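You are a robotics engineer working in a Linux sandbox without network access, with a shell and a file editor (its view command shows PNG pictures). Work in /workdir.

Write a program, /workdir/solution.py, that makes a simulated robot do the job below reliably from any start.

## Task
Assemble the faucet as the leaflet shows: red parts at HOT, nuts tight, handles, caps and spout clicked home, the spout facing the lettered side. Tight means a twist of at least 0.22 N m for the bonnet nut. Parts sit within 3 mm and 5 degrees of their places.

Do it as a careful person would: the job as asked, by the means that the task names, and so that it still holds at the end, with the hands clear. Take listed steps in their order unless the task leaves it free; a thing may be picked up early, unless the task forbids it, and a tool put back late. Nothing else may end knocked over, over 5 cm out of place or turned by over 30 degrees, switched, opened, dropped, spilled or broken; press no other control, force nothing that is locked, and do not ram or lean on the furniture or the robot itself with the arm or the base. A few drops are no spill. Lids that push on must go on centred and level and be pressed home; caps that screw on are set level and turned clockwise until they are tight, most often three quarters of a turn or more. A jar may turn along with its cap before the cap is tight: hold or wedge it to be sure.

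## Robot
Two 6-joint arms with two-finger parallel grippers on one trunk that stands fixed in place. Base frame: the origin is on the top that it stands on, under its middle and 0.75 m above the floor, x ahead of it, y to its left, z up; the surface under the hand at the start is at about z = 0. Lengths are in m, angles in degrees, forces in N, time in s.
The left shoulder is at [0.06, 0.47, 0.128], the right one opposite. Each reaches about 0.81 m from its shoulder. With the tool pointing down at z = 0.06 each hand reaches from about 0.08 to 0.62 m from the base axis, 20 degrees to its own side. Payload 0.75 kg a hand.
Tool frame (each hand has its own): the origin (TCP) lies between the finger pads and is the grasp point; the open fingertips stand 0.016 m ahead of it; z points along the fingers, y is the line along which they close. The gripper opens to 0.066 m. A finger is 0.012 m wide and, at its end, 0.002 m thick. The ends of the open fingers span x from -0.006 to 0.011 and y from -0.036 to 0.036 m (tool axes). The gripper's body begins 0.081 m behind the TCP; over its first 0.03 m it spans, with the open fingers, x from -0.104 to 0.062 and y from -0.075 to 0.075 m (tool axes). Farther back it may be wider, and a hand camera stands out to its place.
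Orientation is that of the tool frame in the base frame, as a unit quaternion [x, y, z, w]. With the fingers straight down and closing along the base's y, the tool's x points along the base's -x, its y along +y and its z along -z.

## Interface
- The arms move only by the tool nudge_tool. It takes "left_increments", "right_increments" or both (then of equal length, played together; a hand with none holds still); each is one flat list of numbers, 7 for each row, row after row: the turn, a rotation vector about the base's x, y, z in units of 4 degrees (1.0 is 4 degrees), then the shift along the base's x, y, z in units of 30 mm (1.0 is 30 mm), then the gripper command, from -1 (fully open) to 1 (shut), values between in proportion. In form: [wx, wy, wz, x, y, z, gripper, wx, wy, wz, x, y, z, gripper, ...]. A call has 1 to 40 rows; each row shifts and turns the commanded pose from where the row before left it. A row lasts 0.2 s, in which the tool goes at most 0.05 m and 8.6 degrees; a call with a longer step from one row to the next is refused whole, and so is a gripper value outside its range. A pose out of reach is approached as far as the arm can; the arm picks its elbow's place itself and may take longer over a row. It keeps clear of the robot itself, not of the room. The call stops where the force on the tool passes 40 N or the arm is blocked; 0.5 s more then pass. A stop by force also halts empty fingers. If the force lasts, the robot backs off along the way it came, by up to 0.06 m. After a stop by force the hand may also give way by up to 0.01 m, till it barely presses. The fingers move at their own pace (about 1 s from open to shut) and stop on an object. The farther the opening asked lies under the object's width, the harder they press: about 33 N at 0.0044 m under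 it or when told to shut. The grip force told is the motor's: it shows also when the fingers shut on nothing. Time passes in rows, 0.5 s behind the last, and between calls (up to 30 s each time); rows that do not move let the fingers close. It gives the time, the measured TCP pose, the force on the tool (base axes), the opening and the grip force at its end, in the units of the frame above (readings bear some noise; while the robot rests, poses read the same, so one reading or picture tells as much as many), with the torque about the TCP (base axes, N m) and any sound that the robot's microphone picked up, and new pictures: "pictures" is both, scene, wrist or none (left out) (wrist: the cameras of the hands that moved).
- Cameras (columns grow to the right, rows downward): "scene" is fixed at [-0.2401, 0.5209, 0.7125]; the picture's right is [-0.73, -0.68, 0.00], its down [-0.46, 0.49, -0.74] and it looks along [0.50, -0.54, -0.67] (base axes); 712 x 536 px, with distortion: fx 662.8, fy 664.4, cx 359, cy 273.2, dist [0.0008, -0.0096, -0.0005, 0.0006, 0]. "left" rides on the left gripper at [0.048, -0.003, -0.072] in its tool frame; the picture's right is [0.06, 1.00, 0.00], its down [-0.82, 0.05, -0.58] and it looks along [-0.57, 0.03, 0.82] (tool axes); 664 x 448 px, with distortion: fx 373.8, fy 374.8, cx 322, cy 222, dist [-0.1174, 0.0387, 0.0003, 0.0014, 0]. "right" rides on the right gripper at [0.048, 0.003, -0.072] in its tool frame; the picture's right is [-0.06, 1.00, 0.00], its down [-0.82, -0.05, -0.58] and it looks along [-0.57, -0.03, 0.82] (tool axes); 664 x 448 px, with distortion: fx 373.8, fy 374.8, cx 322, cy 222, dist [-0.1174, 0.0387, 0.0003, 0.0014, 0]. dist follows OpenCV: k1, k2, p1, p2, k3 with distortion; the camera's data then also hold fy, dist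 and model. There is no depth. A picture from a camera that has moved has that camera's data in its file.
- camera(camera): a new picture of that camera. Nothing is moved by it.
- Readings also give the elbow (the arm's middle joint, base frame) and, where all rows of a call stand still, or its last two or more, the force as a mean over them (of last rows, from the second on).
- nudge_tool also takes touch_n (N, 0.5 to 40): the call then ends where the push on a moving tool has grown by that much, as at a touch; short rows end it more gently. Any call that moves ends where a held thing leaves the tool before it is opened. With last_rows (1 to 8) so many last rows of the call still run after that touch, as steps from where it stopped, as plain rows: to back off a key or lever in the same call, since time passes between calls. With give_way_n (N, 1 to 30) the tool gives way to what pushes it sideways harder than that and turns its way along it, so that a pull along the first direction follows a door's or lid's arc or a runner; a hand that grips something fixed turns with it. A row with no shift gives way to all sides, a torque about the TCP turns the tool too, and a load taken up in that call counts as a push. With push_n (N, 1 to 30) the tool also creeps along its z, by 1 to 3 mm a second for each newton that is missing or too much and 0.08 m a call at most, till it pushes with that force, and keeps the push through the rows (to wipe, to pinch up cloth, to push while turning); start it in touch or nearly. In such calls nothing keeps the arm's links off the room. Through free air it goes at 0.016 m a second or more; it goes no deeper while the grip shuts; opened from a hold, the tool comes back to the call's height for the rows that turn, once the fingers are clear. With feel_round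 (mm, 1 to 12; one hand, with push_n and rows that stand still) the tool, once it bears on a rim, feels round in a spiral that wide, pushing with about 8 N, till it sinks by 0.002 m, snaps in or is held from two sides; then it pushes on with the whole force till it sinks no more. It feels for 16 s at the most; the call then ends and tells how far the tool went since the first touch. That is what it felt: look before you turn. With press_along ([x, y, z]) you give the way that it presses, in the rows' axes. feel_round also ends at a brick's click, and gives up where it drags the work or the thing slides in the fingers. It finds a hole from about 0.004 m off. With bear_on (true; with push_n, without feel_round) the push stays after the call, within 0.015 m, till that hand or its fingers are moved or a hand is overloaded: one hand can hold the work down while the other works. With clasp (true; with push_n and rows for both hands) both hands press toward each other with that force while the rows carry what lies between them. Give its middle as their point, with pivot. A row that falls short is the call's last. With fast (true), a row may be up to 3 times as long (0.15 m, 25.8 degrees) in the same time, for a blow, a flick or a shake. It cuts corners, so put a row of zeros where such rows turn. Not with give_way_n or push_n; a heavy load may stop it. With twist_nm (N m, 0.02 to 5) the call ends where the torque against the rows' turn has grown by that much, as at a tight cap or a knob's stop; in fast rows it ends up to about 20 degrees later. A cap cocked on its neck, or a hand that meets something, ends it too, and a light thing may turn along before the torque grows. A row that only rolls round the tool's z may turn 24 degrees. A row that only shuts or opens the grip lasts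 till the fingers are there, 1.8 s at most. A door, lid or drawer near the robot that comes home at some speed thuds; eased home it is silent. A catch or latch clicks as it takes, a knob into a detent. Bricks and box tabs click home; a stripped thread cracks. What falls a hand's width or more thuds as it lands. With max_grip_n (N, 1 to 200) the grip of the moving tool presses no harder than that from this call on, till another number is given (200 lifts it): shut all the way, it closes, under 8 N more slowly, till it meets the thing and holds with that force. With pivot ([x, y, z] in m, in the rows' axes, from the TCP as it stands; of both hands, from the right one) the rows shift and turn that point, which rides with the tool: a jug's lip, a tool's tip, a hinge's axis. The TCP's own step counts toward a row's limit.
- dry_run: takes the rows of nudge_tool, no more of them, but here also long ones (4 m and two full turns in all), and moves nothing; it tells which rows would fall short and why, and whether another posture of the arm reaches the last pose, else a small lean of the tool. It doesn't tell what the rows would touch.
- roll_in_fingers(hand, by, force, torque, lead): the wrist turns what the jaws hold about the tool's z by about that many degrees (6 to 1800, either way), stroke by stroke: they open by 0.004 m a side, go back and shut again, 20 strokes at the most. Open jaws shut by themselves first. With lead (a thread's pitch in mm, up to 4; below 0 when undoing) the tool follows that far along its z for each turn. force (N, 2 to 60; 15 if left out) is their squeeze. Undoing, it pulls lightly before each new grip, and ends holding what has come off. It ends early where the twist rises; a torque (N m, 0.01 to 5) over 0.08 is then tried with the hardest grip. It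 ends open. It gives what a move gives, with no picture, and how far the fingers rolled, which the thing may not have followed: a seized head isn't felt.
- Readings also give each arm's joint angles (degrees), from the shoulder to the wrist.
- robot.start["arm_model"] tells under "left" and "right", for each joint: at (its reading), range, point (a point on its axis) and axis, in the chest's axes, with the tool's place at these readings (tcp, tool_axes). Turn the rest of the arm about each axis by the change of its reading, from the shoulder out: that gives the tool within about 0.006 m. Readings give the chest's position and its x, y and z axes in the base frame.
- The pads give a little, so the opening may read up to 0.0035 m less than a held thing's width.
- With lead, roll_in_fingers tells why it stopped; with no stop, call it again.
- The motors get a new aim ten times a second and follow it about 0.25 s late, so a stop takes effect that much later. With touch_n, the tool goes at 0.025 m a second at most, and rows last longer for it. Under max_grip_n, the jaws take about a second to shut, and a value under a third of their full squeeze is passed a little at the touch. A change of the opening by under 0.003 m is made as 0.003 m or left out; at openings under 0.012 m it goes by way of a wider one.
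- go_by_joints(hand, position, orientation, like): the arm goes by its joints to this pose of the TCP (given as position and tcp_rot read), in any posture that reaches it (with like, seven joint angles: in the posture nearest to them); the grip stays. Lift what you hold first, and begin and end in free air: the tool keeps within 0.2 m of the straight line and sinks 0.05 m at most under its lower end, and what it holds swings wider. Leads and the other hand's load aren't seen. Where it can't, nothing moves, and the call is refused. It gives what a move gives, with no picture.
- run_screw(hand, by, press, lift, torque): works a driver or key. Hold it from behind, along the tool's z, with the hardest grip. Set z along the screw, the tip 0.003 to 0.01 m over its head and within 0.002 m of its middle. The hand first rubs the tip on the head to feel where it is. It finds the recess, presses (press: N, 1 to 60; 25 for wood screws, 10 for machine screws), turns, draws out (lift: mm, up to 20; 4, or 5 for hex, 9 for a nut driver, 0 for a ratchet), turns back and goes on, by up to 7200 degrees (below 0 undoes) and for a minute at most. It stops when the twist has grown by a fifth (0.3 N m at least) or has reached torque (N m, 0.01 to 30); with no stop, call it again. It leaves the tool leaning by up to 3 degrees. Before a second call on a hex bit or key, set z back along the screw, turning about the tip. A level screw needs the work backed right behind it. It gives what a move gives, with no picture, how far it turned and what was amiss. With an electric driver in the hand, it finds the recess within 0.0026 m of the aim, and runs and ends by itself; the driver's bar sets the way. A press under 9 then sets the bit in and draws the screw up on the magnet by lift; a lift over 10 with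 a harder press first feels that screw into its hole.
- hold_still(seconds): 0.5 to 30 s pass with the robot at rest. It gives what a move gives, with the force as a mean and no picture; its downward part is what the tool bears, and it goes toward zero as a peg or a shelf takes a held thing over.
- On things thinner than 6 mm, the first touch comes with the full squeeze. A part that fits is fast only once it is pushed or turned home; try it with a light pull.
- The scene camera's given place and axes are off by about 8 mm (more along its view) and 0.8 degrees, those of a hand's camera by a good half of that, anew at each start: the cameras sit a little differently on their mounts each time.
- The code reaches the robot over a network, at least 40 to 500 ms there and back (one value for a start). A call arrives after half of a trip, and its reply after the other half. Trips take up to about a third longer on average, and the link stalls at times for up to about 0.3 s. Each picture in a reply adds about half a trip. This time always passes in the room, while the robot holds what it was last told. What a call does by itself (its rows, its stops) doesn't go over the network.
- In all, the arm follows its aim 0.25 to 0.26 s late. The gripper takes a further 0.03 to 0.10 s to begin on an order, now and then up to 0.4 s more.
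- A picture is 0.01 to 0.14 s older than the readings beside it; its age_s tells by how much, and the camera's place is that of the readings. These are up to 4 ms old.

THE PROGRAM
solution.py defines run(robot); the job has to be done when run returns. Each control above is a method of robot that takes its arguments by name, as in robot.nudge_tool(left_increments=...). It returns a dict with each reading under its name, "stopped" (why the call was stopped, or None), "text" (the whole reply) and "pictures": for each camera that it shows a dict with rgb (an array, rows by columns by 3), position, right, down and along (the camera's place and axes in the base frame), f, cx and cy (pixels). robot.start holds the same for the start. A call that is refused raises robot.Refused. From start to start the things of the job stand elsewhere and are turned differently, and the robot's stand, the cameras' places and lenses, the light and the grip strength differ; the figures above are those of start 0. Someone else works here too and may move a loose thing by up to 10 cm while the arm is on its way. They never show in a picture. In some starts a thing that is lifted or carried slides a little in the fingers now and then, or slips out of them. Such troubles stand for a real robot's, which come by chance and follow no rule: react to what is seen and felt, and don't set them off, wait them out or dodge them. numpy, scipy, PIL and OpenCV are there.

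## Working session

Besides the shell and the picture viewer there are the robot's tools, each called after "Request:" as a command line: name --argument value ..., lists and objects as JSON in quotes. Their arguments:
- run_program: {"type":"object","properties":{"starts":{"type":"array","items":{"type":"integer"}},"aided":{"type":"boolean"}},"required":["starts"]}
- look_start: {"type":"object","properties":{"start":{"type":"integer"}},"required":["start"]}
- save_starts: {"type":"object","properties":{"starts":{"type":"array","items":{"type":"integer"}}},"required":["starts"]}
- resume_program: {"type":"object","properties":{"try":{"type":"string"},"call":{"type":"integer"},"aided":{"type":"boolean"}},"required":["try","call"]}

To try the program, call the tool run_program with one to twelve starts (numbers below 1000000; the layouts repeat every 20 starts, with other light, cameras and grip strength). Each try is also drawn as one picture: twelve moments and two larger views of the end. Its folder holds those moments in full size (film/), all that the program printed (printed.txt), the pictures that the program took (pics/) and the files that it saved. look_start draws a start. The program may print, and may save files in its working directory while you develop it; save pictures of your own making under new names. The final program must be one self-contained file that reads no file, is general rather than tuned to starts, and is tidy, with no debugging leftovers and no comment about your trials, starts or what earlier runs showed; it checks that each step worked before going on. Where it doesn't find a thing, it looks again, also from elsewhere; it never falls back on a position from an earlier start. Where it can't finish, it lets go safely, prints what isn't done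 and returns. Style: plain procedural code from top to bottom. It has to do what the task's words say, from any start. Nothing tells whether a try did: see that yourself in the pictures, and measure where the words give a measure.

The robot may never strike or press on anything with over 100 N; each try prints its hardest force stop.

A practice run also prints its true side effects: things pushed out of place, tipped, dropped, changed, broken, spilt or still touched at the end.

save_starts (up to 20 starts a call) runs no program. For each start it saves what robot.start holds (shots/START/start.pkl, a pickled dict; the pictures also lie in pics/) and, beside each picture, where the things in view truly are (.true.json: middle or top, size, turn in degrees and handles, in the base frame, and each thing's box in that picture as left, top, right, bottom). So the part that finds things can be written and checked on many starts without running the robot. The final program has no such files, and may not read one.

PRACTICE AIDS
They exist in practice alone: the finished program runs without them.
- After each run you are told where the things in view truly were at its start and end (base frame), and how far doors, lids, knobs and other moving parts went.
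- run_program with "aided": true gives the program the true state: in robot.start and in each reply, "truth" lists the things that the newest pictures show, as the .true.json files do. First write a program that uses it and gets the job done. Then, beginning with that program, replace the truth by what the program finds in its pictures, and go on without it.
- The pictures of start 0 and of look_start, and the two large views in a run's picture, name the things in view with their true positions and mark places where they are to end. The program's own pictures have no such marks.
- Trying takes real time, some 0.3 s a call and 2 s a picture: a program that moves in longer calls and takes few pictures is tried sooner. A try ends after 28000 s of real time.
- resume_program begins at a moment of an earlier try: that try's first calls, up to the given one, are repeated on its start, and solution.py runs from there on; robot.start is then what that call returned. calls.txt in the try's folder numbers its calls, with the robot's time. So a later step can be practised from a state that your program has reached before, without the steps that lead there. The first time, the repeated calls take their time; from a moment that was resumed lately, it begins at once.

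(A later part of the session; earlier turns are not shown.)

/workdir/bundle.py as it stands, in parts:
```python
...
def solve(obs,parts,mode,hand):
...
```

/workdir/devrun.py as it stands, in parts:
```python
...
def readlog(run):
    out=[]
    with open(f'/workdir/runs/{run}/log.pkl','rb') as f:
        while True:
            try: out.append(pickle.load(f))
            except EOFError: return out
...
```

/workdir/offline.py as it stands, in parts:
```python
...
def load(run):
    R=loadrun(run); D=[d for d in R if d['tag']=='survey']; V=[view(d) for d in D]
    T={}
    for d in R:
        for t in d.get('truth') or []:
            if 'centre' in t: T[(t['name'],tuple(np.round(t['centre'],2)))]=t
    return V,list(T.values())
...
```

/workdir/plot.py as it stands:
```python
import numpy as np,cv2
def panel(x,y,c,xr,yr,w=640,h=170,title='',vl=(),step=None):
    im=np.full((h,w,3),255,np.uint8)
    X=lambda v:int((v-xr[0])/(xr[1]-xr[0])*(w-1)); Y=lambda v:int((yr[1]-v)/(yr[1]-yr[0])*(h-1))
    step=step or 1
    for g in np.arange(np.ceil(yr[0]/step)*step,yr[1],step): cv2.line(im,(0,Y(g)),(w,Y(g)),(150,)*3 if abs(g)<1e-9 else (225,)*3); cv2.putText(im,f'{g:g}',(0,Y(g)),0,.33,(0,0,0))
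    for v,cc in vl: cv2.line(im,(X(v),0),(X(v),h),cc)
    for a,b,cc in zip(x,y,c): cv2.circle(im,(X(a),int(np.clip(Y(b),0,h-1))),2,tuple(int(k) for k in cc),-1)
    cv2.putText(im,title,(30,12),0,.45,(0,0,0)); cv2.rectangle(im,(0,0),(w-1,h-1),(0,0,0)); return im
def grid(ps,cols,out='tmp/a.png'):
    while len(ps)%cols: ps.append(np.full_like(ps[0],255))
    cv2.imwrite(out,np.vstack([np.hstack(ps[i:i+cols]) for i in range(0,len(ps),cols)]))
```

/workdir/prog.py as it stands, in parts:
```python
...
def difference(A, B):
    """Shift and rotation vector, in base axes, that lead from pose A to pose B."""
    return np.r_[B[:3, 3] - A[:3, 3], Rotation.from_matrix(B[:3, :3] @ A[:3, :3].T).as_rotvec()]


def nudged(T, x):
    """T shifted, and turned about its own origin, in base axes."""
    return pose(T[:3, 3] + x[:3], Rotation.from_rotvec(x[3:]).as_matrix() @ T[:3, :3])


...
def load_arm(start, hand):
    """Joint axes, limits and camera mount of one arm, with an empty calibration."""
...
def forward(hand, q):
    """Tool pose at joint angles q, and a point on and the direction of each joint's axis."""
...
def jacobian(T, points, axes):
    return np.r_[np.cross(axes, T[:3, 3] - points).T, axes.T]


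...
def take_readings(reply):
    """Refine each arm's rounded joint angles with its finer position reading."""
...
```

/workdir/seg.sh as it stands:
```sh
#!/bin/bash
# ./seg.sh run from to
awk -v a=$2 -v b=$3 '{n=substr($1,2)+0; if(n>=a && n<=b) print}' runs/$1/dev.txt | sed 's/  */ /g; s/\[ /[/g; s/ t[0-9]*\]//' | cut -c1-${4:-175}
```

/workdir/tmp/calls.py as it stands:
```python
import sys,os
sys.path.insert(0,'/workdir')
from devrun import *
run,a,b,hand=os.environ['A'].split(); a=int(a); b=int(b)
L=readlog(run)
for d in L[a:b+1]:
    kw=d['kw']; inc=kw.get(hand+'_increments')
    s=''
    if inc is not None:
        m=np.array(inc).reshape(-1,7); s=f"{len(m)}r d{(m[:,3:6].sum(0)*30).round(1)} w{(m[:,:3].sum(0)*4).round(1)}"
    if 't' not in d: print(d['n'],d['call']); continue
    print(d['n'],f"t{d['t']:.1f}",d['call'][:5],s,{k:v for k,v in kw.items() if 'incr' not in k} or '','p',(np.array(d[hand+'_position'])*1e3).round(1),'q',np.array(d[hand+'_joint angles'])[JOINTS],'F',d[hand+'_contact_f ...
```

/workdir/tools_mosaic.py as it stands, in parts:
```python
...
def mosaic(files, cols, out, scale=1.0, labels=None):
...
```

```bash
cd /workdir && cat > tmp/t.py <<'EOF'
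import sys,glob
sys.path.insert(0,'/workdir')
from leadlib import *
D,S.arm=pickle.load(open('tmp/lead026.pkl','rb'))
allr=[]
for run in list(D)[:12:2]:
  L=readlog(run)
  for h in HANDS:
    A=D[run][h]; X=[];Y=[];N=[]
    for i in range(1,len(A)):
        if A[i,1] or A[i-1,1] or np.linalg.norm(A[i,20:23])>6: continue
        d=L[int(A[i,0])]; m=np.array(d['kw'][h+'_increments']).reshape(-1,7)
        band=np.radians([.14,1.1,.3,.1,.15,.1])
        def cmd(k):
            s=np.zeros(6)
            for j in range(6):
                for kk in range(k,-1,-1):
                    if abs(A[kk,14+j])>np.radians(.4): s[j]=np.sign(A[kk,14+j]); break
            return forward(h,A[k,2:8]+s*band)[0]
        if len(m)<2: continue
        T0,T1=cmd(i-1),cmd(i); C=T0
        for r in m: C=nudged(C,np.r_[r[3:6]*.03,np.radians(r[:3]*4)])
        X.append(difference(T0,C)); Y.append(difference(C,T1)); N.append(len(m))
    X=np.array(X);Y=np.array(Y);N=np.array(N); big=N>6
    G=np.linalg.lstsq(X[big,:3],Y[big,:3],rcond=None)[0]; res=Y[big,:3]-X[big,:3]@G
    G2=np.linalg.lstsq(X[big,3:],Y[big,3:],rcond=None)[0]
    print(run[4:],h[0],big.sum(),'rms',(Y[big,:3].std(0)*1e3).round(1),np.degrees(Y[big,3:].std(0)).round(1),'res',(res.std(0)*1e3).round(1),'G%',(G*100).round(0).ravel(),np.diag(G2*100).round(1),'small',(Y[N<4,:3].std(0)*1e3).round(1),np.degrees(Y[N<4,3:].std(0)).round(1))
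EOF
python3 - < tmp/t.py | sed 's/  */ /g; s/\[ /[/g'; python3 - <<'EOF'
import pickle
d=pickle.load(open('/workdir/runs/026_start30/rec/0000.pkl','rb'))
print(d.keys()); print(d['arm_model']['left'])
EOF
```

```text
start22 l 44 rms [2.1 2.3 8.7] [1.2 1.1 0.3] res [1.7 1.7 6.6] G% [1. 0. -2. -1. 0. 4. 2. -2. 1.] [-1.4 -2.5 -0.3] small [1.9 1.9 6.4] [0.6 0.5 0.3]
start22 r 64 rms [2.4 2.1 8.6] [1.2 1.2 0.4] res [2.1 1.7 6.5] G% [0. 0. -0. 0. -0. -3. 1. 1. 1.] [1.4 -0. -0.3] small [1.8 1.6 6.6] [0.8 0.7 0.2]
start26 l 67 rms [2.1 2. 7.3] [1. 1. 0.5] res [1.6 1.4 5.9] G% [0. -0. -3. -0. -0. 2. 1. -1. 2.] [-0.5 1.8 -0.2] small [2.5 2.1 8.5] [1. 1. 0.3]
start26 r 103 rms [2.7 2.7 10.9] [1.2 1.4 0.6] res [2.4 2.2 9.6] G% [0. 0. -1. 0. -0. -4. 1. 2. -1.] [1.2 0.8 -0.3] small [2.7 3.1 13. ] [1.5 1.1 0.3]
start28 l 50 rms [1.9 2.2 6.8] [1.2 1.1 0.4] res [1.2 1.7 4.6] G% [0. -0. -3. -0. 0. 4. 2. -2. -1.] [1.9 -5.4 -0.3] small [1.9 2.1 7.3] [0.7 0.7 0.3]
start28 r 61 rms [1.8 1.7 7.7] [1.2 1.2 0.4] res [1.6 1.3 6.7] G% [-0. -0. -3. 0. -0. -3. 1. 1. -0.] [-1. -1.7 0. ] small [1.6 2.1 8.9] [1. 0.8 0.3]
start30 l 115 rms [2.1 2. 8.2] [1.3 1.1 0.6] res [1.7 1.6 7. ] G% [-1. -0. -7. 0. 0. 5. 1. -2. -0.] [0.3 1.2 -0.3] small [2.1 2.1 6.2] [0.6 0.6 0.3]
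start30 r 68 rms [2. 2.3 8.4] [0.9 1.1 0.4] res [1.9 2. 6.1] G% [-0. -0. -3. 0. -0. -3. 1. 1. 2.] [1.2 -0.4 -0.2] small [2.2 1.8 6.6] [0.8 0.7 0.3]
start34 l 112 rms [1.8 1.5 6.5] [1.1 1.1 0.4] res [1.6 1.3 4.4] G% [0. 0. -4. -1. 0. 3. 2. -1. 0.] [-0.7 -4. -0.3] small [1.6 1.7 7.3] [0.7 0.6 0.2]
start34 r 119 rms [1.7 1.4 8.2] [1.1 1.1 0.4] res [1.6 1.4 6.4] G% [0. 0. -4. 0. 0. -3. 1. 1. 1.] [4. -1.9 -0.2] small [1.8 1.7 8.1] [0.8 0.9 0.3]
start36 l 65 rms [2.3 2.3 9.8] [1.3 1.2 0.4] res [1.7 1.9 8. ] G% [0. -0. -5. -0. 0. 5. 2. -1. -2.] [1. 0.2 -0.3] small [2.1 1.9 7.2] [0.8 0.6 0.3]
start36 r 105 rms [2.1 1.9 7.8] [1.1 1.2 0.4] res [1.8 1.6 6.2] G% [0. 1. -5. -0. 0. -2. 1. 1. 1.] [-0.4 2.1 -0.3] small [1.7 1.6 5.9] [0.8 0.8 0.2]
dict_keys(['stopped', 'text', 't', 'left_position', 'left_tcp_rot', 'left_contact_force', 'left_ft_torque', 'left_grip_width', 'left_grip_force', 'left_joint angles', 'left_elbow', 'right_position', 'right_tcp_rot', 'right_contact_force', 'right_ft_torque', 'right_grip_width', 'right_grip_force', 'right_joint angles', 'right_elbow', 'chest position', 'chest axes', 'truth', 'arm_model', 'call', 'kw', 'n', 'tag', 'pictures'])
{'at': [59.82, 12.97, 0.0, 59.8, 0.05, 107.89, 59.61], 'range': [[-175.0, 175.0], [-104.0, 70.0], [0.0, 0.0], [2.0, 178.0], [-175.0, 175.0], [-105.0, 126.0], [-175.0, 175.0]], 'point': [[0.06, 0.47, -0.048], [0.06, 0.47, 0.0], [0.06, 0.47, 0.0], [0.123, 0.3616, 0.279], [0.219, 0.1965, 0.3383], [0.2671, 0.114, 0.3679], [0.2664, 0.1149, 0.2632]], 'axis': [[0.0, 0.0, -1.0], [0.8645, 0.5027, 0.0], [0.0, 0.0, 0.0], [0.8645, 0.5027, 0.0], [-0.4801, 0.8256, -0.2963], [0.8646, 0.5025, -0.0008], [0.0064, -0.0094, 0.9999]], 'slides': [False, False, False, False, False, False, False], 'tcp': [0.2658, 0.1158, 0.1682], 'tool_axes': [[-1.0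, 0.0031, 0.0057], [0.0031, 1.0, 0.0094], [-0.0056, 0.0094, -0.9999]]}
```

```bash
cd /workdir && c() { A="$*" python3 - < tmp/calls.py | sed 's/  */ /g; s/\[ /[/g'; }; c 026_start28 466 468 right; ./seg.sh 026_start28 470 582 190 | grep -v "^.[0-9]* sink" ; ./seg.sh 026_start28 540 575 150 | grep sink | head -24
```

```text
466 t1066.0 nudge 1r d[0. 0. 0.] w[0. 0. 0.] {'pictures': 'wrist'} p [224.7 -489.8 71.3] q [-5.1 -28.8 148.5 -1.7 61. -42.9] F [0.0, -0.2, 0.9] w 60.0 
467 t1067.1 nudge 2r d[-0.2 2.3 -18.9] w[2.9 -7.5 -0.4] p [223.8 -487.7 50.4] q [-9.1 -30.7 154.6 3. 51.1 -49.4] F [1.5, -0.2, 0.6] w 60.0 
468 t1067.8 nudge 3r d[0.2 4.5 -28.2] w[0.6 1.7 0.7] p [224.1 -487.5 47.6] q [-9.2 -30.7 155.3 3.4 49.9 -49.7] F [0.6, -0.1, 2.7] w 60.0 
[470 PLAN sleeve middle right 4.5 tilt 9 at [240. -478. 7.] to None
[474 refit sleeve 0.6 [-0.95 -0.54 -1.05 -2.45 2.41 -1.18] tilt 16 TRUTH d[3.9 -0.1 0.4] tilt 16
[477 at grasp [-0.43 -0.54 0.12 0.07 0.69 -0.07] F[0.4 -1.2 1.2] M[0.01 0.09 0.02] w60.0 g0.0
[478 shut [-0.61 0.63 -0.87 0.31 0.66 -0.08] F[-0.7 -0.2 6.8] M[0.17 0.11 0. ] w41.1 g32.7
[480 held 0.41 firm [0.94 0.03 -0.77 0.7 2.41 1.14] [13, 3, 13, -5] F[0.3 -0.1 -2.8] M[0.04 -0.1 0. ] w41.1 g32.7 TRUTH d[4.2 -0.5 0.2] tilt 16 vs 14
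[482 held 0.6 firm [1.05 0. -1.11 -0.26 1.68 -0.43] [37, 15, 9, 4] F[0.7 0. 0.3] M[-0.05 0.04 0.01] w41.1 g32.7 TRUTH d[1.3 0.9 -0.6] tilt 3 vs 2
[482 body 0.57 118 marks 30 61 [0.29 -0.95 -0. -0.01 0. 0.02]
[509 STUCK (0, 0) 20.2
[525 STUCK (1.5, 0) 19.8
[544 STUCK (-1.5, 0) 20.3
[557 STUCK (0, 1.5) 20.0
[574 STUCK (0, -1.5) 20.3
[579 held 0.3 LOOSE [-9.62 0.03 -3.65 0.39 -27.86 1.04] [-11, -4, -9, -10] F[-0.2 -0.1 1.4] M[-0.11 0.01 0.01] w36.6 g31.9 TRUTH d[5.6 -14.6 13.5] tilt 78 vs 30
[579 body 0.41 125 marks 18 65 [-0.7 2.5 -0.02 -0. -0. 0.06]
[581 body 0.91 216 marks 165 168 [-0.91 1.06 0.17 0.12 0.07 0.19]
[540 sink 0 [0.7 0.5 26.7] [2.28 -1.87 -0.04] F[-0.2 -0.9 -0.2] M[-0.06 0.03 0.01] w36.6 g32.5
[541 sink 0 [0.6 0.4 24.3] [2.11 -1.71 -0.06] F[0.1 -1.5 0.7] M[-0.02 0.05 0.01] w36.6 g32.7
[542 sink 0 [0.4 -0. 20.4] [1.7 -1.4 -0.03] F[-1.9 -2.4 0.7] M[0.08 -0.05 -0.05] w36.6 g32.5
[543 sink 0 [0.2 -0.2 20.3] [1.63 -1.34 -0.01] F[0.2 -2.6 4.4] M[-0.07 0.02 -0.03] w36.6 g32.4
[544 sink 0 [0.2 -0.1 20.3] [1.63 -1.35 -0.06] F[-2. -3.3 6.6] M[0.01 -0.03 -0.01] w36.6 g32.2
[551 sink 0 [0.5 -0.1 28.1] [2.27 -2.13 -0. ] F[1.3 1.1 0.9] M[-0.05 0.03 0.01] w36.6 g32.7
[552 sink 0 [0.4 -0.3 27.8] [2.23 -2.07 -0.01] F[0.5 0.5 0.8] M[0. 0.05 0.02] w36.6 g32.0
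[553 sink 0 [-0. -0.8 24.5] [1.84 -1.76 -0.01] F[-1.1 -1.2 -1.2] M[0.09 -0.01 0. ] w36.6 g32.3
[554 sink 0 [0. -1. 23.] [1.71 -1.69 0.04] F[-0.4 -0.3 0.1] M[0.02 0. -0.02] w36.6 g32.3
[555 sink 0 [0.2 -1.1 21.1] [1.54 -1.59 0.03] F[-0.7 -0.6 1. ] M[-0.03 0.08 0.02] w36.6 g32.2
[556 sink 0 [0.1 -1.2 19.9] [1.47 -1.49 0.02] F[-0.8 -1.6 2.6] M[0.03 -0.07 -0.02] w36.6 g31.6
[557 sink 0 [0.1 -1.2 20. ] [1.44 -1.45 -0.02] F[0.1 -1.5 6. ] M[-0.02 -0.04 0. ] w36.6 g32.2
[568 sink 0 [0.7 0.4 28.3] [2.39 -2.11 -0.13] F[-0.5 -0.3 -0.6] M[-0.03 0.01 -0.03] w36.6 g32.6
[569 sink 0 [0.8 0.4 27.4] [2.32 -2.06 -0.13] F[-1.2 -0.4 0.2] M[0.05 -0.03 0.01] w36.6 g32.5
[570 sink 0 [0.9 0.4 26.4] [2.25 -2.06 -0.12] F[0.2 -0.3 0.5] M[-0.04 0.07 0.01] w36.6 g32.1
[571 sink 0 [0.9 0.3 22.8] [1.95 -1.81 -0.12] F[-1.2 -0.6 -0.1] M[0.06 -0.03 -0.01] w36.6 g32.1
[572 sink 0 [0.9 0.4 22. ] [1.94 -1.82 -0.14] F[-0.3 0.8 0.1] M[-0.05 0.06 0.01] w36.6 g31.7
[573 sink 0 [0.8 0.1 20.2] [1.78 -1.72 -0.2 ] F[0.5 -2.1 3.8] M[0. -0.04 0.01] w36.6 g32.2
[574 sink 0 [0.9 0.2 20.3] [1.93 -1.51 -0.37] F[-1.2 -1.8 5.6] M[-0.02 -0.05 0. ] w36.6 g31.7
```

```bash
cd /workdir && c() { A="$*" python3 - < tmp/calls.py | sed 's/  */ /g; s/\[ /[/g'; }; c 026_start28 482 490 right;  c 026_start28 505 509 right; python3 - <<'EOF'
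import sys; sys.path.insert(0,'/workdir')
from devrun import *
L=readlog('026_start28'); print(L[468]['stopped'])
EOF
./seg.sh 026_start31 510 596 170 | grep -v "^.[0-9]* sink"; ls runs/026_start28/shots | awk -F_ '$1>=474 && $1<=582' | tr '\n' ' '; ls runs/026_start31/shots | awk -F_ '$1>=512 && $1<=596' | tr '\n' ' '; cat tools_mosaic.py
```

```text
482 t1095.3 nudge 1r d[0. 0. 0.] w[0. 0. 0.] {'pictures': 'wrist'} p [346.2 -114.3 103.2] q [47.9 22. 83.9 7.7 74.3 100. ] F [0.7, 0.0, 0.3] w 41.1 
483 t1097.1 nudge 5r d[-24. 36.4 -10.4] w[1.2 0.6 -1.4] p [343.4 -97.6 88.5] q [49.9 24.8 82.4 6.9 72.7 105.3] F [7.7, -14.1, 0.4] w 40.5 
484 t1098.4 nudge 1r d[-22.6 16.7 10.6] w[2.3 2.1 2.2] p [299. -64. 94.] q [54.8 24.8 81.8 11.8 73.1 104.9] F [-2.0, -2.1, -1.5] w 36.6 
485 t1099.2 nudge 1r d[22.5 -14.5 5.5] w[-1.3 -2.8 -1.7] p [317.4 -76.3 92.7] q [53.1 24.8 81.7 9.2 73.1 105.2] F [0.0, -0.7, -1.9] w 36.6 
486 t1099.9 nudge 1r d[3.8 -3. 5.4] w[0.1 -0.5 -0.4] p [321.9 -79. 94.1] q [52.7 24.8 81.4 8.6 73.5 105.2] F [-1.4, 0.1, -2.0] w 36.6 
487 t1100.7 nudge 1r d[-1. -0.2 4.6] w[0.4 0.1 -0.2] p [323. -79.8 96.6] q [52.4 24.5 81.3 8.9 73.7 105.2] F [1.6, 1.3, -2.0] w 36.6 
488 t1101.5 nudge 1r d[-2.2 0.8 3.1] w[0.3 0.1 0.1] p [322.1 -80.9 99.5] q [52.5 24.2 81.3 8.9 74.1 105.5] F [1.1, 0.5, -3.1] w 36.6 
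489 t1102.2 nudge 1r d[-0.3 1.9 1.6] w[0.5 -0.3 0.1] p [321.2 -79.8 101. ] q [52.6 24. 81.3 8.9 74.1 105.6] F [0.5, 0.4, -1.9] w 36.6 
490 t1103.0 nudge 1r d[-0.7 -1. -1.2] w[-0.1 0. 0.1] p [321.4 -78.9 101.5] q [52.7 24. 81.3 8.9 73.9 105.6] F [1.5, 1.6, -1.5] w 36.6 
505 t1114.7 nudge 1r d[-0.1 -0.2 -2.5] w[-0.2 0.2 0. ] p [319.5 -81.3 92.7] q [52.7 21.9 86.5 9.2 67.6 104.1] F [-2.2, -1.1, 0.1] w 36.6 
506 t1115.5 nudge 1r d[-0.2 -0.2 -2.5] w[-0.2 0.2 -0. ] p [319.6 -81.3 91.6] q [52.7 22. 86.5 9.2 67.5 104.1] F [0.5, 0.0, 0.1] w 36.6 
507 t1116.2 nudge 1r d[-0.2 -0.2 -2.5] w[-0.2 0.2 0. ] p [319.3 -81.8 89.6] q [52.7 22.2 86.5 9.2 67.6 104.2] F [0.6, -2.0, 3.9] w 36.6 
508 t1117.0 nudge 1r d[-0.2 -0.2 -2.5] w[-0.2 0.2 0. ] p [319.3 -81.8 89.6] q [52.6 22.3 86.5 9.4 67.7 104.1] F [-1.3, -2.9, 4.2] w 36.6 
509 t1117.8 nudge 1r d[-0.2 -0.2 -2.5] w[-0.2 0.2 0. ] p [319.4 -81.7 89.5] q [52.5 22.3 86.4 9.4 67.7 104.1] F [-1.6, -2.8, 7.6] w 36.6 
None
[513 refit sleeve 0.78 [-2.63 -2.21 -0.24 -4.78 5.57 -3.18] tilt 5 TRUTH d[-0.4 1.6 0.8] tilt 14
[515 at grasp [-0.07 0.21 0.68 -0.04 0.09 0.03] F[0.1 0.3 1.1] M[0.05 0.08 0. ] w60.5 g0.0
[516 shut [-0.53 0.46 0.24 -0.32 0.21 0.4 ] F[-0.5 -0.9 8.3] M[0.1 0.06 0. ] w40.8 g33.0
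[518 held 0.79 LOOSE [-2.39 -0.02 -3.12 -0.03 -10.65 -0.19] [24, 26, 23, 29] F[0. -0.6 -2.3] M[-0.03 -0.1 0.05] w40.8 g32.2 TRUTH d[-1.5 0.5 -0.7] tilt 15 vs 15
[520 held 0.76 firm [-0.27 -0.03 0.18 -0.07 -0.11 -0.26] [38, 19, 32, 36] F[1.9 0.8 0.4] M[-0.01 0.06 -0.02] w40.8 g33.0 TRUTH d[-0.2 0.2 -0.1] tilt 1 vs 2
[520 body 0.51 146 marks 77 95 [0.04 -0.51 0.01 -0.02 -0.1 -0.22]
[539 STUCK (0, 0) 25.3
[553 STUCK (1.5, 0) 25.7
[564 STUCK (-1.5, 0) 25.3
[578 STUCK (0, 1.5) 25.9
[589 STUCK (0, -1.5) 25.9
[594 held 0.07 firm [0.32 0.02 0.34 0.1 -0.5 0.38] [-9, -20, -15, -19] F[0.3 0.1 0.8] M[-0.02 0.08 0.06] w38.0 g31.4 TRUTH d[5.3 -4. 8.1] tilt 62 vs 1
[594 TROUBLE the sleeve does not sit right in the fingers see_held < hover < seat < mount < attempt
0474_041_refit.jpg 0474_042_refit.jpg 0480_043_held.jpg 0482_044_held.jpg 0482_045_hover.jpg 0579_046_held.jpg 0579_047_nobody.jpg 0582_048_hover.jpg 0513_043_refit.jpg 0513_044_refit.jpg 0518_045_held.jpg 0520_046_held.jpg 0520_047_hover.jpg 0594_048_held.jpg import sys, cv2, numpy as np
def mosaic(files, cols, out, scale=1.0, labels=None):
    ims=[cv2.imread(f) if isinstance(f,str) else f for f in files]
    ims=[cv2.resize(i,None,fx=scale,fy=scale,interpolation=cv2.INTER_AREA if scale<1 else cv2.INTER_CUBIC) for i in ims]
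    h=max(i.shape[0] for i in ims); w=max(i.shape[1] for i in ims)
    rows=(len(ims)+cols-1)//cols
    M=np.zeros((rows*h,cols*w,3),np.uint8)
    for k,i in enumerate(ims):
        i=i.copy()
        if labels: cv2.putText(i,str(labels[k]),(4,16),cv2.FONT_HERSHEY_SIMPLEX,0.5,(0,255,255),1)
        M[(k//cols)*h:(k//cols)*h+i.shape[0],(k%cols)*w:(k%cols)*w+i.shape[1]]=i
    cv2.imwrite(out,M)
```

```bash
cd /workdir && cat > m.sh <<'EOF'
#!/bin/bash
# ./m.sh cols scale run:file ...
python3 - "$@" <<'PY'
import sys,glob
sys.path.insert(0,'/workdir')
from tools_mosaic import mosaic
fs=[];lb=[]
for a in sys.argv[3:]:
    r,p=a.split(':'); g=sorted(glob.glob(f'/workdir/runs/{r}/{p}' if '/' in p or p.endswith('png') else f'/workdir/runs/{r}/shots/{p}*')); fs+=g; lb+=[r[4:]+' '+x.split('/')[-1][:16] for x in g]
mosaic(fs,int(sys.argv[1]),'/workdir/tmp/a.png',float(sys.argv[2]),lb)
PY
EOF
cat > c.sh <<'EOF'
#!/bin/bash
A="$*" python3 - < /workdir/tmp/calls.py | sed 's/  */ /g; s/\[ /[/g; s/ nudge//'
EOF
chmod +x m.sh c.sh; ./m.sh 2 0.8 026_start28:0482_045 026_start28:0579_046 026_start31:0520_047 026_start31:0594; ./c.sh 026_start31 520 526 right; grep -n "468" runs/026_start28/calls.txt | head -3; python3 - <<'EOF'
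import sys; sys.path.insert(0,'/workdir')
from devrun import *
L=readlog('026_start28'); print({k:v for k,v in L[468].items() if 'reach' in k})
EOF
```

```text
520 t1110.6 1r d[0. 0. 0.] w[0. 0. 0.] {'pictures': 'wrist'} p [352.8 -145.5 107.5] q [36. 25.7 82.1 27. 86.2 60.1] F [1.9, 0.8, 0.4] w 40.8 
521 t1112.5 5r d[-43. 24.7 5.8] w[1.9 -0.9 -0.7] p [325.6 -131.9 104. ] q [39.5 22.1 88.4 27.9 80.2 63.1] F [6.5, -3.8, 6.1] w 41.0 
522 t1113.3 1r d[-15.5 10.1 2.4] w[1.2 1.9 1.6] p [297.8 -110.3 106.9] q [42.9 22.1 88.8 31. 80.4 63. ] F [0.8, 1.0, -1.3] w 40.0 
523 t1114.2 1r d[15.2 -7.4 0.4] w[-0.6 -2.3 -0.9] p [305.8 -116.7 104.5] q [42.1 22. 88.9 29.6 80.1 62.9] F [-0.2, 0.2, -0.6] w 40.0 
524 t1115.0 1r d[4.5 -3.5 0.5] w[-0.2 -0.5 -0.4] p [310.8 -121. 103.7] q [41.5 22. 88.9 29. 80.1 62.8] F [-2.3, -0.7, -2.1] w 40.0 
525 t1115.9 1r d[-3.2 0. -3.2] w[0.3 -0.4 0.9] p [311.7 -120.5 103.4] q [41.5 21.9 89. 29. 79.5 62.3] F [1.9, 0.3, 2.5] w 40.0 
526 t1116.7 1r d[-1.4 0.7 0.2] w[0.5 -0.2 0.5] p [311.3 -120.8 103.2] q [41.5 21.6 89.5 29. 79. 61.2] F [4.7, 1.9, 3.4] w 40.0 
468:468 1067.8 s nudge_tool
732:732 1468.8 s nudge_tool
{'right hand out of reach, approached as far as the arm can': "row 1 (row 1: the arm would meet the robot's body; short by 0.008 m and 1.0 degrees)"}
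```

View /workdir/tmp/a.png

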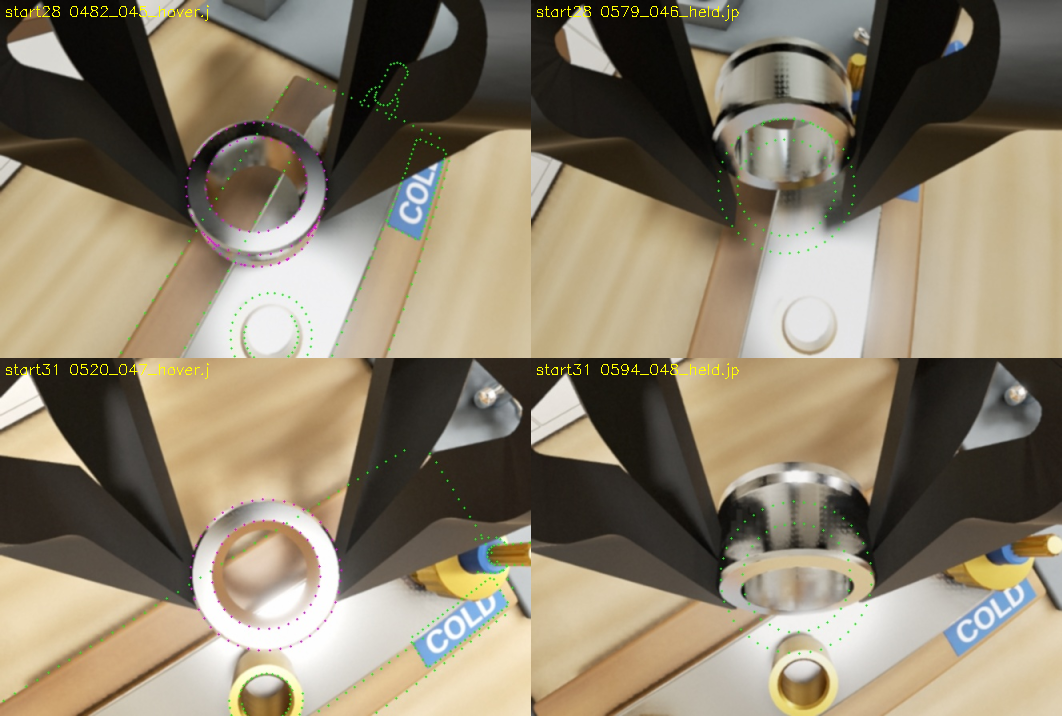

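```bash
cd /workdir && cat > tmp/t.py <<'EOF'
import sys,glob
sys.path.insert(0,'/workdir')
from leadlib import *
from scipy.optimize import least_squares
# per-row command poses for the first stop-free segment of each arm
def segs(run):
    L=readlog(run); st=pickle.load(open(f'runs/{run}/rec/0000.pkl','rb'))
    S.arm={h:load_arm(st,h) for h in HANDS}; take_readings(st); out=[]
    def new(h): return dict(run=run,hand=h,calls=[],C=forward(h,S.arm[h].q)[0],q=S.arm[h].q.copy())
    cur={h:new(h) for h in HANDS}
    for d in L[1:]:
        if 't' not in d: continue
        take_readings(d)
        for h in HANDS:
            inc=d['kw'].get(h+'_increments'); c=cur[h]
            if d['stopped'] or 'out of reach' in d['text'] or (inc is None and d['kw'].get('hand')==h):
                if inc is not None or d['kw'].get('hand')==h: out.append(c); cur[h]=new(h)
                continue
            if inc is None: continue
            rows=[]
            for r in np.array(inc).reshape(-1,7):
                c['C']=nudged(c['C'],np.r_[r[3:6]*0.03,np.radians(r[:3]*4)]); q=c['q']
                for _ in range(4):
                    F,p,a=forward(h,q); q=q+np.linalg.solve(jacobian(F,p,a),difference(F,c['C']))
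                c['q']=q; rows.append(q)
            F,p,a=forward(h,S.arm[h].q); J=jacobian(F,p,a)
            c['calls'].append(dict(n=d['n'],t=d['t'],rows=np.array(rows),q=S.arm[h].q.copy(),J=J,F=F,p=p,a=a,w=np.r_[d[h+'_contact_force'],d[h+'_ft_torque']],grip=d[h+'_grip_force'],width=d[h+'_grip_width']))
    return out+list(cur.values())
A=[]
for r in sorted(glob.glob('runs/026_*')): A+=[s for s in segs(r[5:]) if len(s['calls'])>30]
pickle.dump(A,open('tmp/segs.pkl','wb')); print(len(A),sum(len(s['calls']) for s in A))
EOF
time python3 - < tmp/t.py
cat > tmp/t2.py <<'EOF'
import sys,glob
sys.path.insert(0,'/workdir')
from leadlib import *
A=pickle.load(open('tmp/segs.pkl','rb'))
half=np.radians([.14,1.05,.3,.1,.15,.1])
def feats(c):
    p,a,F=c['p'],c['a'],c['F']
    tq=lambda j,P: np.cross(P-p[j],-UP)@a[j]
    return np.array([[tq(j,P) if j<=k else 0 for P,k in((p[2],1),(p[4],3),(F[:3,3],5))] for j in range(6)])
def build(s):
    lead=np.zeros(6); prev=s['calls'][0]['rows'][0]; X=[]
    for c in s['calls']:
        for r in c['rows']: lead=np.clip(lead+r-prev,-half,half); prev=r
        c['s']=lead/half; c['g']=feats(c)
ps=[]
for s in A: build(s)
# params per joint: s, s*|g|(3), g(3)  + per segment cartesian offset
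def design(s):
    R=[];Y=[];O=[]
    for c in s['calls'][3:]:
        if np.linalg.norm(c['w'][:3])>6: continue
        M=np.zeros((6,6*8))
        for j in range(6): M[j,8*j:8*j+8]=[c['s'][j],*(c['s'][j]*np.abs(c['g'][j])),*c['g'][j],0]
        R.append(M); Y.append(np.degrees(c['rows'][-1]-c['q'])); O.append(np.linalg.inv(c['J']))
    return np.array(R),np.array(Y),np.array(O)
H=np.eye(48)*1e-2;g=np.zeros(48);Ds=[]
for s in A:
    R,Y,O=design(s); R=R.reshape(-1,48);Y=Y.ravel();O=O.reshape(-1,6); Pn=np.linalg.pinv(O)
    R=R-O@(Pn@R); Y=Y-O@(Pn@Y); Ds.append((R,Y)); H+=R.T@R; g+=R.T@Y
x=np.linalg.solve(H,g); print(x.reshape(6,8).round(2))
res=np.concatenate([(Y-R@x).reshape(-1,6) for R,Y in Ds]); print('res',res.std(0),'diff',np.diff(res,axis=0).std(0)/1.41)
ks=np.argsort([-len(Y) for R,Y in Ds])[[3,8]]
for j in range(6):
    for k in ks:
        R,Y=Ds[k]; r=(Y-R@x).reshape(-1,6)[:,j]
        ps.append(panel(np.arange(len(r)),r,[(200,0,0)]*len(r),(0,len(r)),(-2,2),650,130,f"{A[k]['run']} {A[k]['hand']} j{j+1}"))
grid(ps,2)
EOF
python3 - < tmp/t2.py
```

```text
100 12610
[[ 0.12  0.    0.    0.    0.    0.    0.    0.  ]
 [ 0.58  0.04  0.37  0.77 -1.68 -3.41  1.32  0.  ]
 [ 0.36  0.    0.71 -0.71  0.    1.76 -2.43  0.  ]
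 [ 0.15  0.    0.86 -0.69  0.   -0.14  1.07  0.  ]
 [ 0.26  0.    0.   -1.38  0.    0.   -0.26  0.  ]
 [ 0.11  0.    0.   -0.06  0.    0.    0.3   0.  ]]
res [0.32 0.44 0.58 0.55 0.67 0.52] diff [0.17 0.24 0.33 0.28 0.35 0.24]
real	0m38.701s
user	0m38.318s
sys	0m0.254s
```

View /workdir/tmp/a.png

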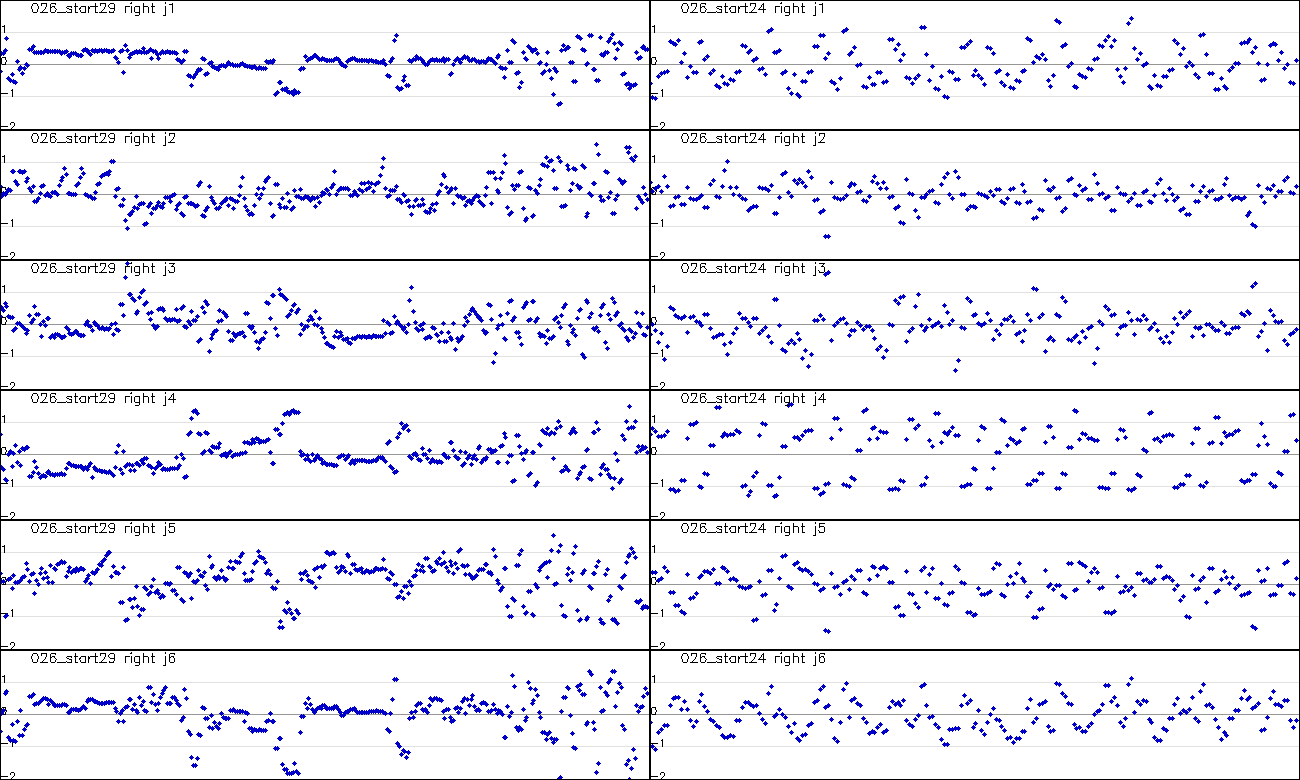

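```bash
cd /workdir && python3 - <<'EOF'
s=open('/workdir/tmp/t2.py').read()
s=s.replace("O.append(np.linalg.inv(c['J']))","O.append(np.c_[np.linalg.inv(c['J']),np.eye(6)])").replace("O=O.reshape(-1,6); Pn=np.linalg.pinv(O)","O=O.reshape(-1,12); Pn=np.linalg.solve(O.T@O+1e-3*np.eye(12),O.T); s['fit']=(Pn@R,Pn@Y)")
s+='''
for k in np.argsort([-len(Y) for R,Y in Ds])[:8]:
    s=A[k]; e=pickle.load(open(f"runs/{s['run']}/ck_found.pkl",'rb'))['state']['arm'][s['hand']].error[:6]
    print(s['run'],s['hand'],(s['fit'][1]-s['fit'][0]@x)[6:].round(1),np.degrees(e).round(1))
'''
open('/workdir/tmp/t2.py','w').write(s)
EOF
python3 - < tmp/t2.py
```

```text
[[ 0.12  0.    0.    0.    0.    0.    0.    0.  ]
 [ 0.42 -0.45  0.82  0.85  1.27 -5.78  0.97  0.  ]
 [ 0.24  0.    1.24 -0.73  0.    3.9  -4.89  0.  ]
 [ 0.14  0.    0.45 -0.48  0.    0.3  -0.34  0.  ]
 [ 0.25  0.    0.   -1.19  0.    0.    3.91  0.  ]
 [ 0.13  0.    0.    0.18  0.    0.   -0.32  0.  ]]
res [0.29 0.4  0.48 0.49 0.54 0.41] diff [0.17 0.23 0.3  0.27 0.32 0.23]
026_start35 right [ 0.1  0.6  0.1 -0.   0.5  1.1] [-0.5 -0.1  0.   0.7 -1.9  2.3]
026_start36 right [-0.1  0.8  0.6  0.7 -0.5  0.1] [ 1.   0.7 -0.7 -2.9 -0.5 -0.3]
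026_start26 right [ 0.5  0.1  1.6  0.4 -1.6  1.9] [ 2.   0.7  0.  -6.1 -0.9  1.7]
026_start29 right [ 0.3  0.9 -0.  -0.1  0.6  0.3] [ 0.9  0.5 -0.1 -2.1 -0.1  0.3]
026_start22 right [-0.2  1.2 -0.7  0.5 -0.1 -2.3] [-0.3 -0.3  0.5  2.3 -1.9  0.6]
026_start26 right [-0.4  0.5  0.2  0.5  0.1  0.6] [ 2.   0.7  0.  -6.1 -0.9  1.7]
026_start35 right [ 0.4  0.9  0.3 -0.2 -0.4 -0.3] [-0.5 -0.1  0.   0.7 -1.9  2.3]
026_start38 right [ 0.2  0.7  0.7  0.2 -0.6 -0.1] [ 2.5  0.7 -0.5 -7.1  2.3  0.8]
```

```bash
cd /workdir && python3 - <<'EOF'
s=open('/workdir/tmp/t2.py').read()
s=s.replace("np.c_[np.linalg.inv(c['J']),np.eye(6)]","np.c_[np.linalg.inv(c['J'])[:,:3],np.linalg.inv(c['J'])[:,3:]@c['F'][:3,:3],np.eye(6)*float(os.environ.get('E',0))]")
s=s.replace("[6:].round(1)",".round(1)")
open('/workdir/tmp/t2.py','w').write(s)
EOF
E=1 python3 - < tmp/t2.py;  python3 - < tmp/t2.py | head -7
```

```text
[[ 0.13  0.    0.    0.    0.    0.    0.    0.  ]
 [ 0.36 -0.29  1.21  0.58  0.57 -3.34 -0.62  0.  ]
 [ 0.17  0.    1.53 -0.74  0.    0.48 -1.01  0.  ]
 [ 0.1   0.    0.11  0.44  0.    0.03 -3.46  0.  ]
 [ 0.22  0.    0.   -0.73  0.    0.   -0.29  0.  ]
 [ 0.17  0.    0.    0.04  0.    0.   -0.09  0.  ]]
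res [0.15 0.3  0.32 0.18 0.27 0.25] diff [0.1  0.18 0.2  0.12 0.18 0.17]
026_start35 right [ 0.  -0.  -0.7  0.1  0.2  1.4  0.1  0.3 -0.   0.1 -0.1 -0.6] [-0.5 -0.1  0.   0.7 -1.9  2.3]
026_start36 right [ 0.2 -0.1 -0.5 -0.5  0.9  0.   0.1  0.3  0.2  0.1 -0.2  0.5] [ 1.   0.7 -0.7 -2.9 -0.5 -0.3]
026_start26 right [ 0.1  0.  -0.7 -0.9  1.   0.2  0.1 -1.   1.5 -0.  -0.5  0.6] [ 2.   0.7  0.  -6.1 -0.9  1.7]
026_start29 right [-0.1 -0.1 -0.3  0.4  0.7  0.6  0.   0.5 -0.3 -0.  -0.  -0.1] [ 0.9  0.5 -0.1 -2.1 -0.1  0.3]
026_start22 right [-0.   0.  -0.3  1.1  0.4  0.8 -0.1  0.6 -0.4  0.1  0.  -0.9] [-0.3 -0.3  0.5  2.3 -1.9  0.6]
026_start26 right [ 0.1 -0.1 -0.7 -0.7  0.4 -1.6 -0.   0.2 -0.1 -0.   0.1  1.6] [ 2.   0.7  0.  -6.1 -0.9  1.7]
026_start35 right [-0.1 -0.1 -0.2  0.3  0.5 -0.9  0.1  0.4 -0.  -0.2 -0.   1.2] [-0.5 -0.1  0.   0.7 -1.9  2.3]
026_start38 right [ 0.1 -0.1 -0.4 -0.   0.4 -0.1  0.1  0.3  0.1 -0.1 -0.1 -0. ] [ 2.5  0.7 -0.5 -7.1  2.3  0.8]
[[ 0.14  0.    0.    0.    0.    0.    0.    0.  ]
 [ 0.37 -0.22  1.2   0.54 -0.43 -1.96 -1.03  0.  ]
 [ 0.21  0.    1.09 -0.49  0.   -1.51  0.96  0.  ]
 [ 0.1   0.    0.14  0.43  0.   -0.03 -2.59  0.  ]
 [ 0.23  0.    0.   -0.48  0.    0.   -2.6   0.  ]
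 [ 0.16  0.    0.   -0.05  0.    0.   -0.02  0.  ]]
res [0.16 0.32 0.36 0.2  0.31 0.25] diff [0.1  0.18 0.21 0.13 0.19 0.17]
```

View /workdir/tmp/a.png

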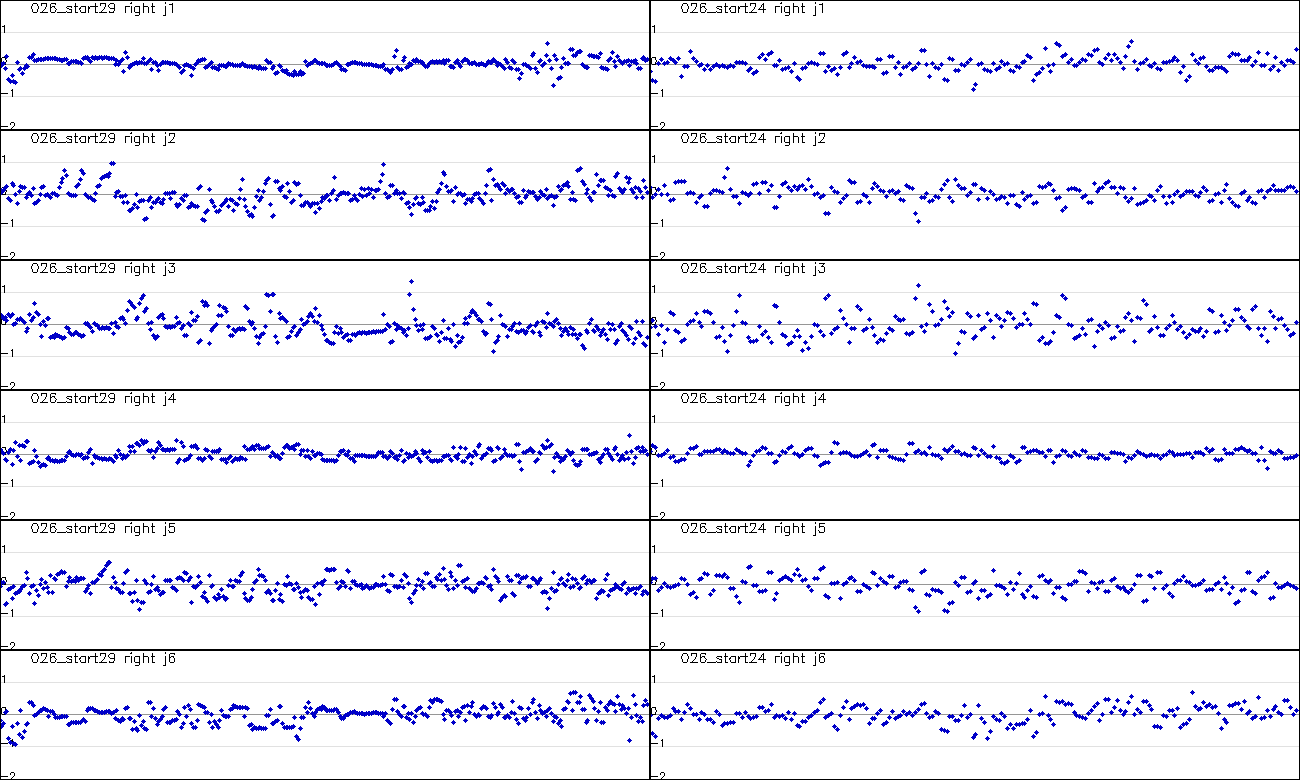

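```bash
cd /workdir && cat > tmp/t3.py <<'EOF'
import sys,glob
sys.path.insert(0,'/workdir')
from leadlib import *
A=pickle.load(open('tmp/segs.pkl','rb'))
def load(c):
    P=c['F'][:3,3]-0.12*c['F'][:3,2]
    return np.cross(P-c['p'],-UP)[:,None,:].__mul__(c['a'][:,None,:]).sum((1,2))
for s in A:
    for c in s['calls']: c['g']=load(c)
print('load range',np.percentile([c['g'] for s in A for c in s['calls']],[5,50,95],axis=0))
par=np.array([[.14,0,0],[.37,1.6,-2.8],[.4,0,0],[.1,0,-5],[.23,0,-5],[.16,0,0]])
for it in range(3):
    H=np.eye(18)*1e-3;g=np.zeros(18);Ds=[]
    for s in A:
        lead=np.zeros(6); prev=s['calls'][0]['rows'][0]; R=[];Y=[];O=[];keep=[]
        for i,c in enumerate(s['calls']):
            half=np.radians(par[:,0]+par[:,1]*np.abs(c['g']))
            for r in c['rows']: lead=np.clip(lead+r-prev,-half,half); prev=r
            c['s']=lead/half
            if i<3 or np.linalg.norm(c['w'][:3])>5 or any(np.linalg.norm(k['w'][:3])>6 for k in s['calls'][i-1:i+2]): continue
            M=np.zeros((6,18))
            for j in range(6): M[j,3*j:3*j+3]=[c['s'][j],c['s'][j]*abs(c['g'][j])*(j in(1,)),c['g'][j]*(j in (1,2,3,4))]
            Ji=np.linalg.inv(c['J']); keep.append(i)
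            R.append(M); Y.append(np.degrees(c['rows'][-1]-c['q'])); O.append(np.c_[Ji[:,:3],Ji[:,3:]@c['F'][:3,:3]])
        if len(R)<10: s['keep']=None; continue
        R=np.array(R).reshape(-1,18);Y=np.ravel(Y);O=np.array(O).reshape(-1,6); Pn=np.linalg.pinv(O); s['fit']=(Pn@R,Pn@Y); s['keep']=keep
        R=R-O@(Pn@R); Y=Y-O@(Pn@Y); Ds.append((s,R,Y)); H+=R.T@R; g+=R.T@Y
    x=np.linalg.solve(H,g); par=x.reshape(6,3)
print(par.round(2))
E=[]
for s,R,Y in Ds:
    r=(Y-R@x).reshape(-1,6); k=s['keep']
    for a in range(1,len(k)):
        if k[a]==k[a-1]+1:
            c=s['calls'][k[a]]; p=s['calls'][k[a]-1]; e=-(r[a]-r[a-1]); cart=c['J']@np.radians(e)
            E.append(np.r_[len(c['rows']),e,cart[:3]*1e3,np.degrees(c['q']-p['q']),np.degrees(c['rows'][-1]-p['rows'][-1]),c['s'],p['s'],r[a],r[a-1]])
E=np.array(E); np.save('tmp/E.npy',E)
for nm,m in (('1',(E[:,0]==1)&(np.abs(E[:,16:22]).max(1)>.01)),('0',(np.abs(E[:,16:22]).max(1)<.01)),('2-5',(E[:,0]>1)&(E[:,0]<6)&(np.abs(E[:,16:22]).max(1)>.01)),('6+',E[:,0]>5)):
    print(nm,m.sum(),'joint',E[m,1:7].std(0),'xyz',E[m,7:10].std(0),'z pct',np.percentile(E[m,9],[0.5,5,50,95,99.5]).round(1))
print('offset at segment start (mm, deg):')
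for s,R,Y in Ds[:16]:
    L=readlog(s['run']); n=s['calls'][0]['n']; d=L[n-1]; off=s['fit'][1]-s['fit'][0]@x
    c=s['calls'][0]; Ji=np.linalg.inv(c['J']); l=-np.c_[Ji[:,:3],Ji[:,3:]@c['F'][:3,:3]]@off
    print(s['run'][4:],s['hand'][0],n,d['call'][:5],str(d.get('stopped'))[-25:],'slack',(l-par[:,2]*c['g']).round(1))
ps=[]
for j in (1,2,4,3):
    m=(E[:,0]==1)&(np.abs(E[:,16+j])>.01); pred=E[m,10+j]-E[m,1+j]
    ps.append(panel(pred,E[m,10+j],[(200,0,0)]*m.sum(),(-1.5,1.5),(-1.5,1.5),450,400,f'j{j+1} actual vs predicted',step=.5))
grid(ps,2)
EOF
python3 - < tmp/t3.py
```

```text
load range [[ 0.    0.24  0.24 -0.04 -0.01 -0.  ]
 [ 0.    0.42  0.29 -0.    0.01  0.  ]
 [ 0.    0.51  0.33  0.02  0.03  0.  ]]
[[ 0.14  0.    0.  ]
 [ 0.31  1.85 -3.15]
 [ 0.38  0.   -0.55]
 [ 0.1   0.   -7.79]
 [ 0.22  0.   -6.25]
 [ 0.18  0.    0.  ]]
1 4466 joint [0.07 0.15 0.16 0.15 0.21 0.19] xyz [0.59 0.63 1.25] z pct [-4.6 -2.   0.1  2.   3.3]
0 1718 joint [0.09 0.12 0.17 0.1  0.14 0.15] xyz [0.54 0.5  0.72] z pct [-2.  -1.3 -0.1  1.   2.9]
2-5 876 joint [0.21 0.35 0.37 0.24 0.32 0.34] xyz [1.22 1.27 2.5 ] z pct [-10.   -6.   -0.3   2.3   4.4]
6+ 1454 joint [0.26 0.34 0.46 0.23 0.35 0.35] xyz [1.43 1.42 1.96] z pct [-6.2 -3.   0.2  2.9  6.9]
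offset at segment start (mm, deg):
start22 l 1 start None slack [-0.3  0.2 -0.6  0.5  0.4 -0.4]
start22 l 119 nudge far along as the tool got slack [ 0.2  0.5 -0.6 -0.8  1.1  0.8]
start22 r 2 nudge None slack [-0.7 -0.1 -0.9  0.7  0.8 -0.6]
start22 l 596 nudge far along as the tool got slack [-0.1  0.5 -0.3  0.1  0.5 -0.1]
start22 r 455 roll_ e to the torque asked for slack [-0.1  0.3  0.2  0.  -0.1 -0.5]
start22 r 651 nudge None slack [ 0.1  0.4  0.7 -0.2 -0.6  0.2]
start24 l 1 start None slack [-0.6  0.5 -0.8  0.5  0.3 -0.4]
start24 l 247 nudge far along as the tool got slack [ 0.3 -0.2  0.1 -1.2  0.7  1.2]
start24 l 291 nudge far along as the tool got slack [ 0.2 -0.4  1.3 -0.  -1.   0.3]
start24 l 422 roll_ e to the torque asked for slack [-0.   0.4 -0.1  0.2  0.  -0.1]
start24 r 2 nudge None slack [-1.   0.8 -1.1  0.9  0.9 -1.1]
start24 l 469 nudge far along as the tool got slack [ 0.2  0.4 -0.3 -0.6 -0.1  0.5]
start24 r 577 roll_ e to the torque asked for slack [-0.1  0.3  0.3 -0.2 -0.6  0. ]
start24 r 787 nudge far along as the tool got slack [ 0.2  0.4 -0.3  0.2  0.8  0.1]
start24 l 757 nudge far along as the tool got slack [-0.4  0.8 -0.7 -0.5  1.3  0. ]
start24 r 1008 nudge e is now the measured one slack [ 0.   0.5 -0.1  0.2  0.4 -0. ]
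```

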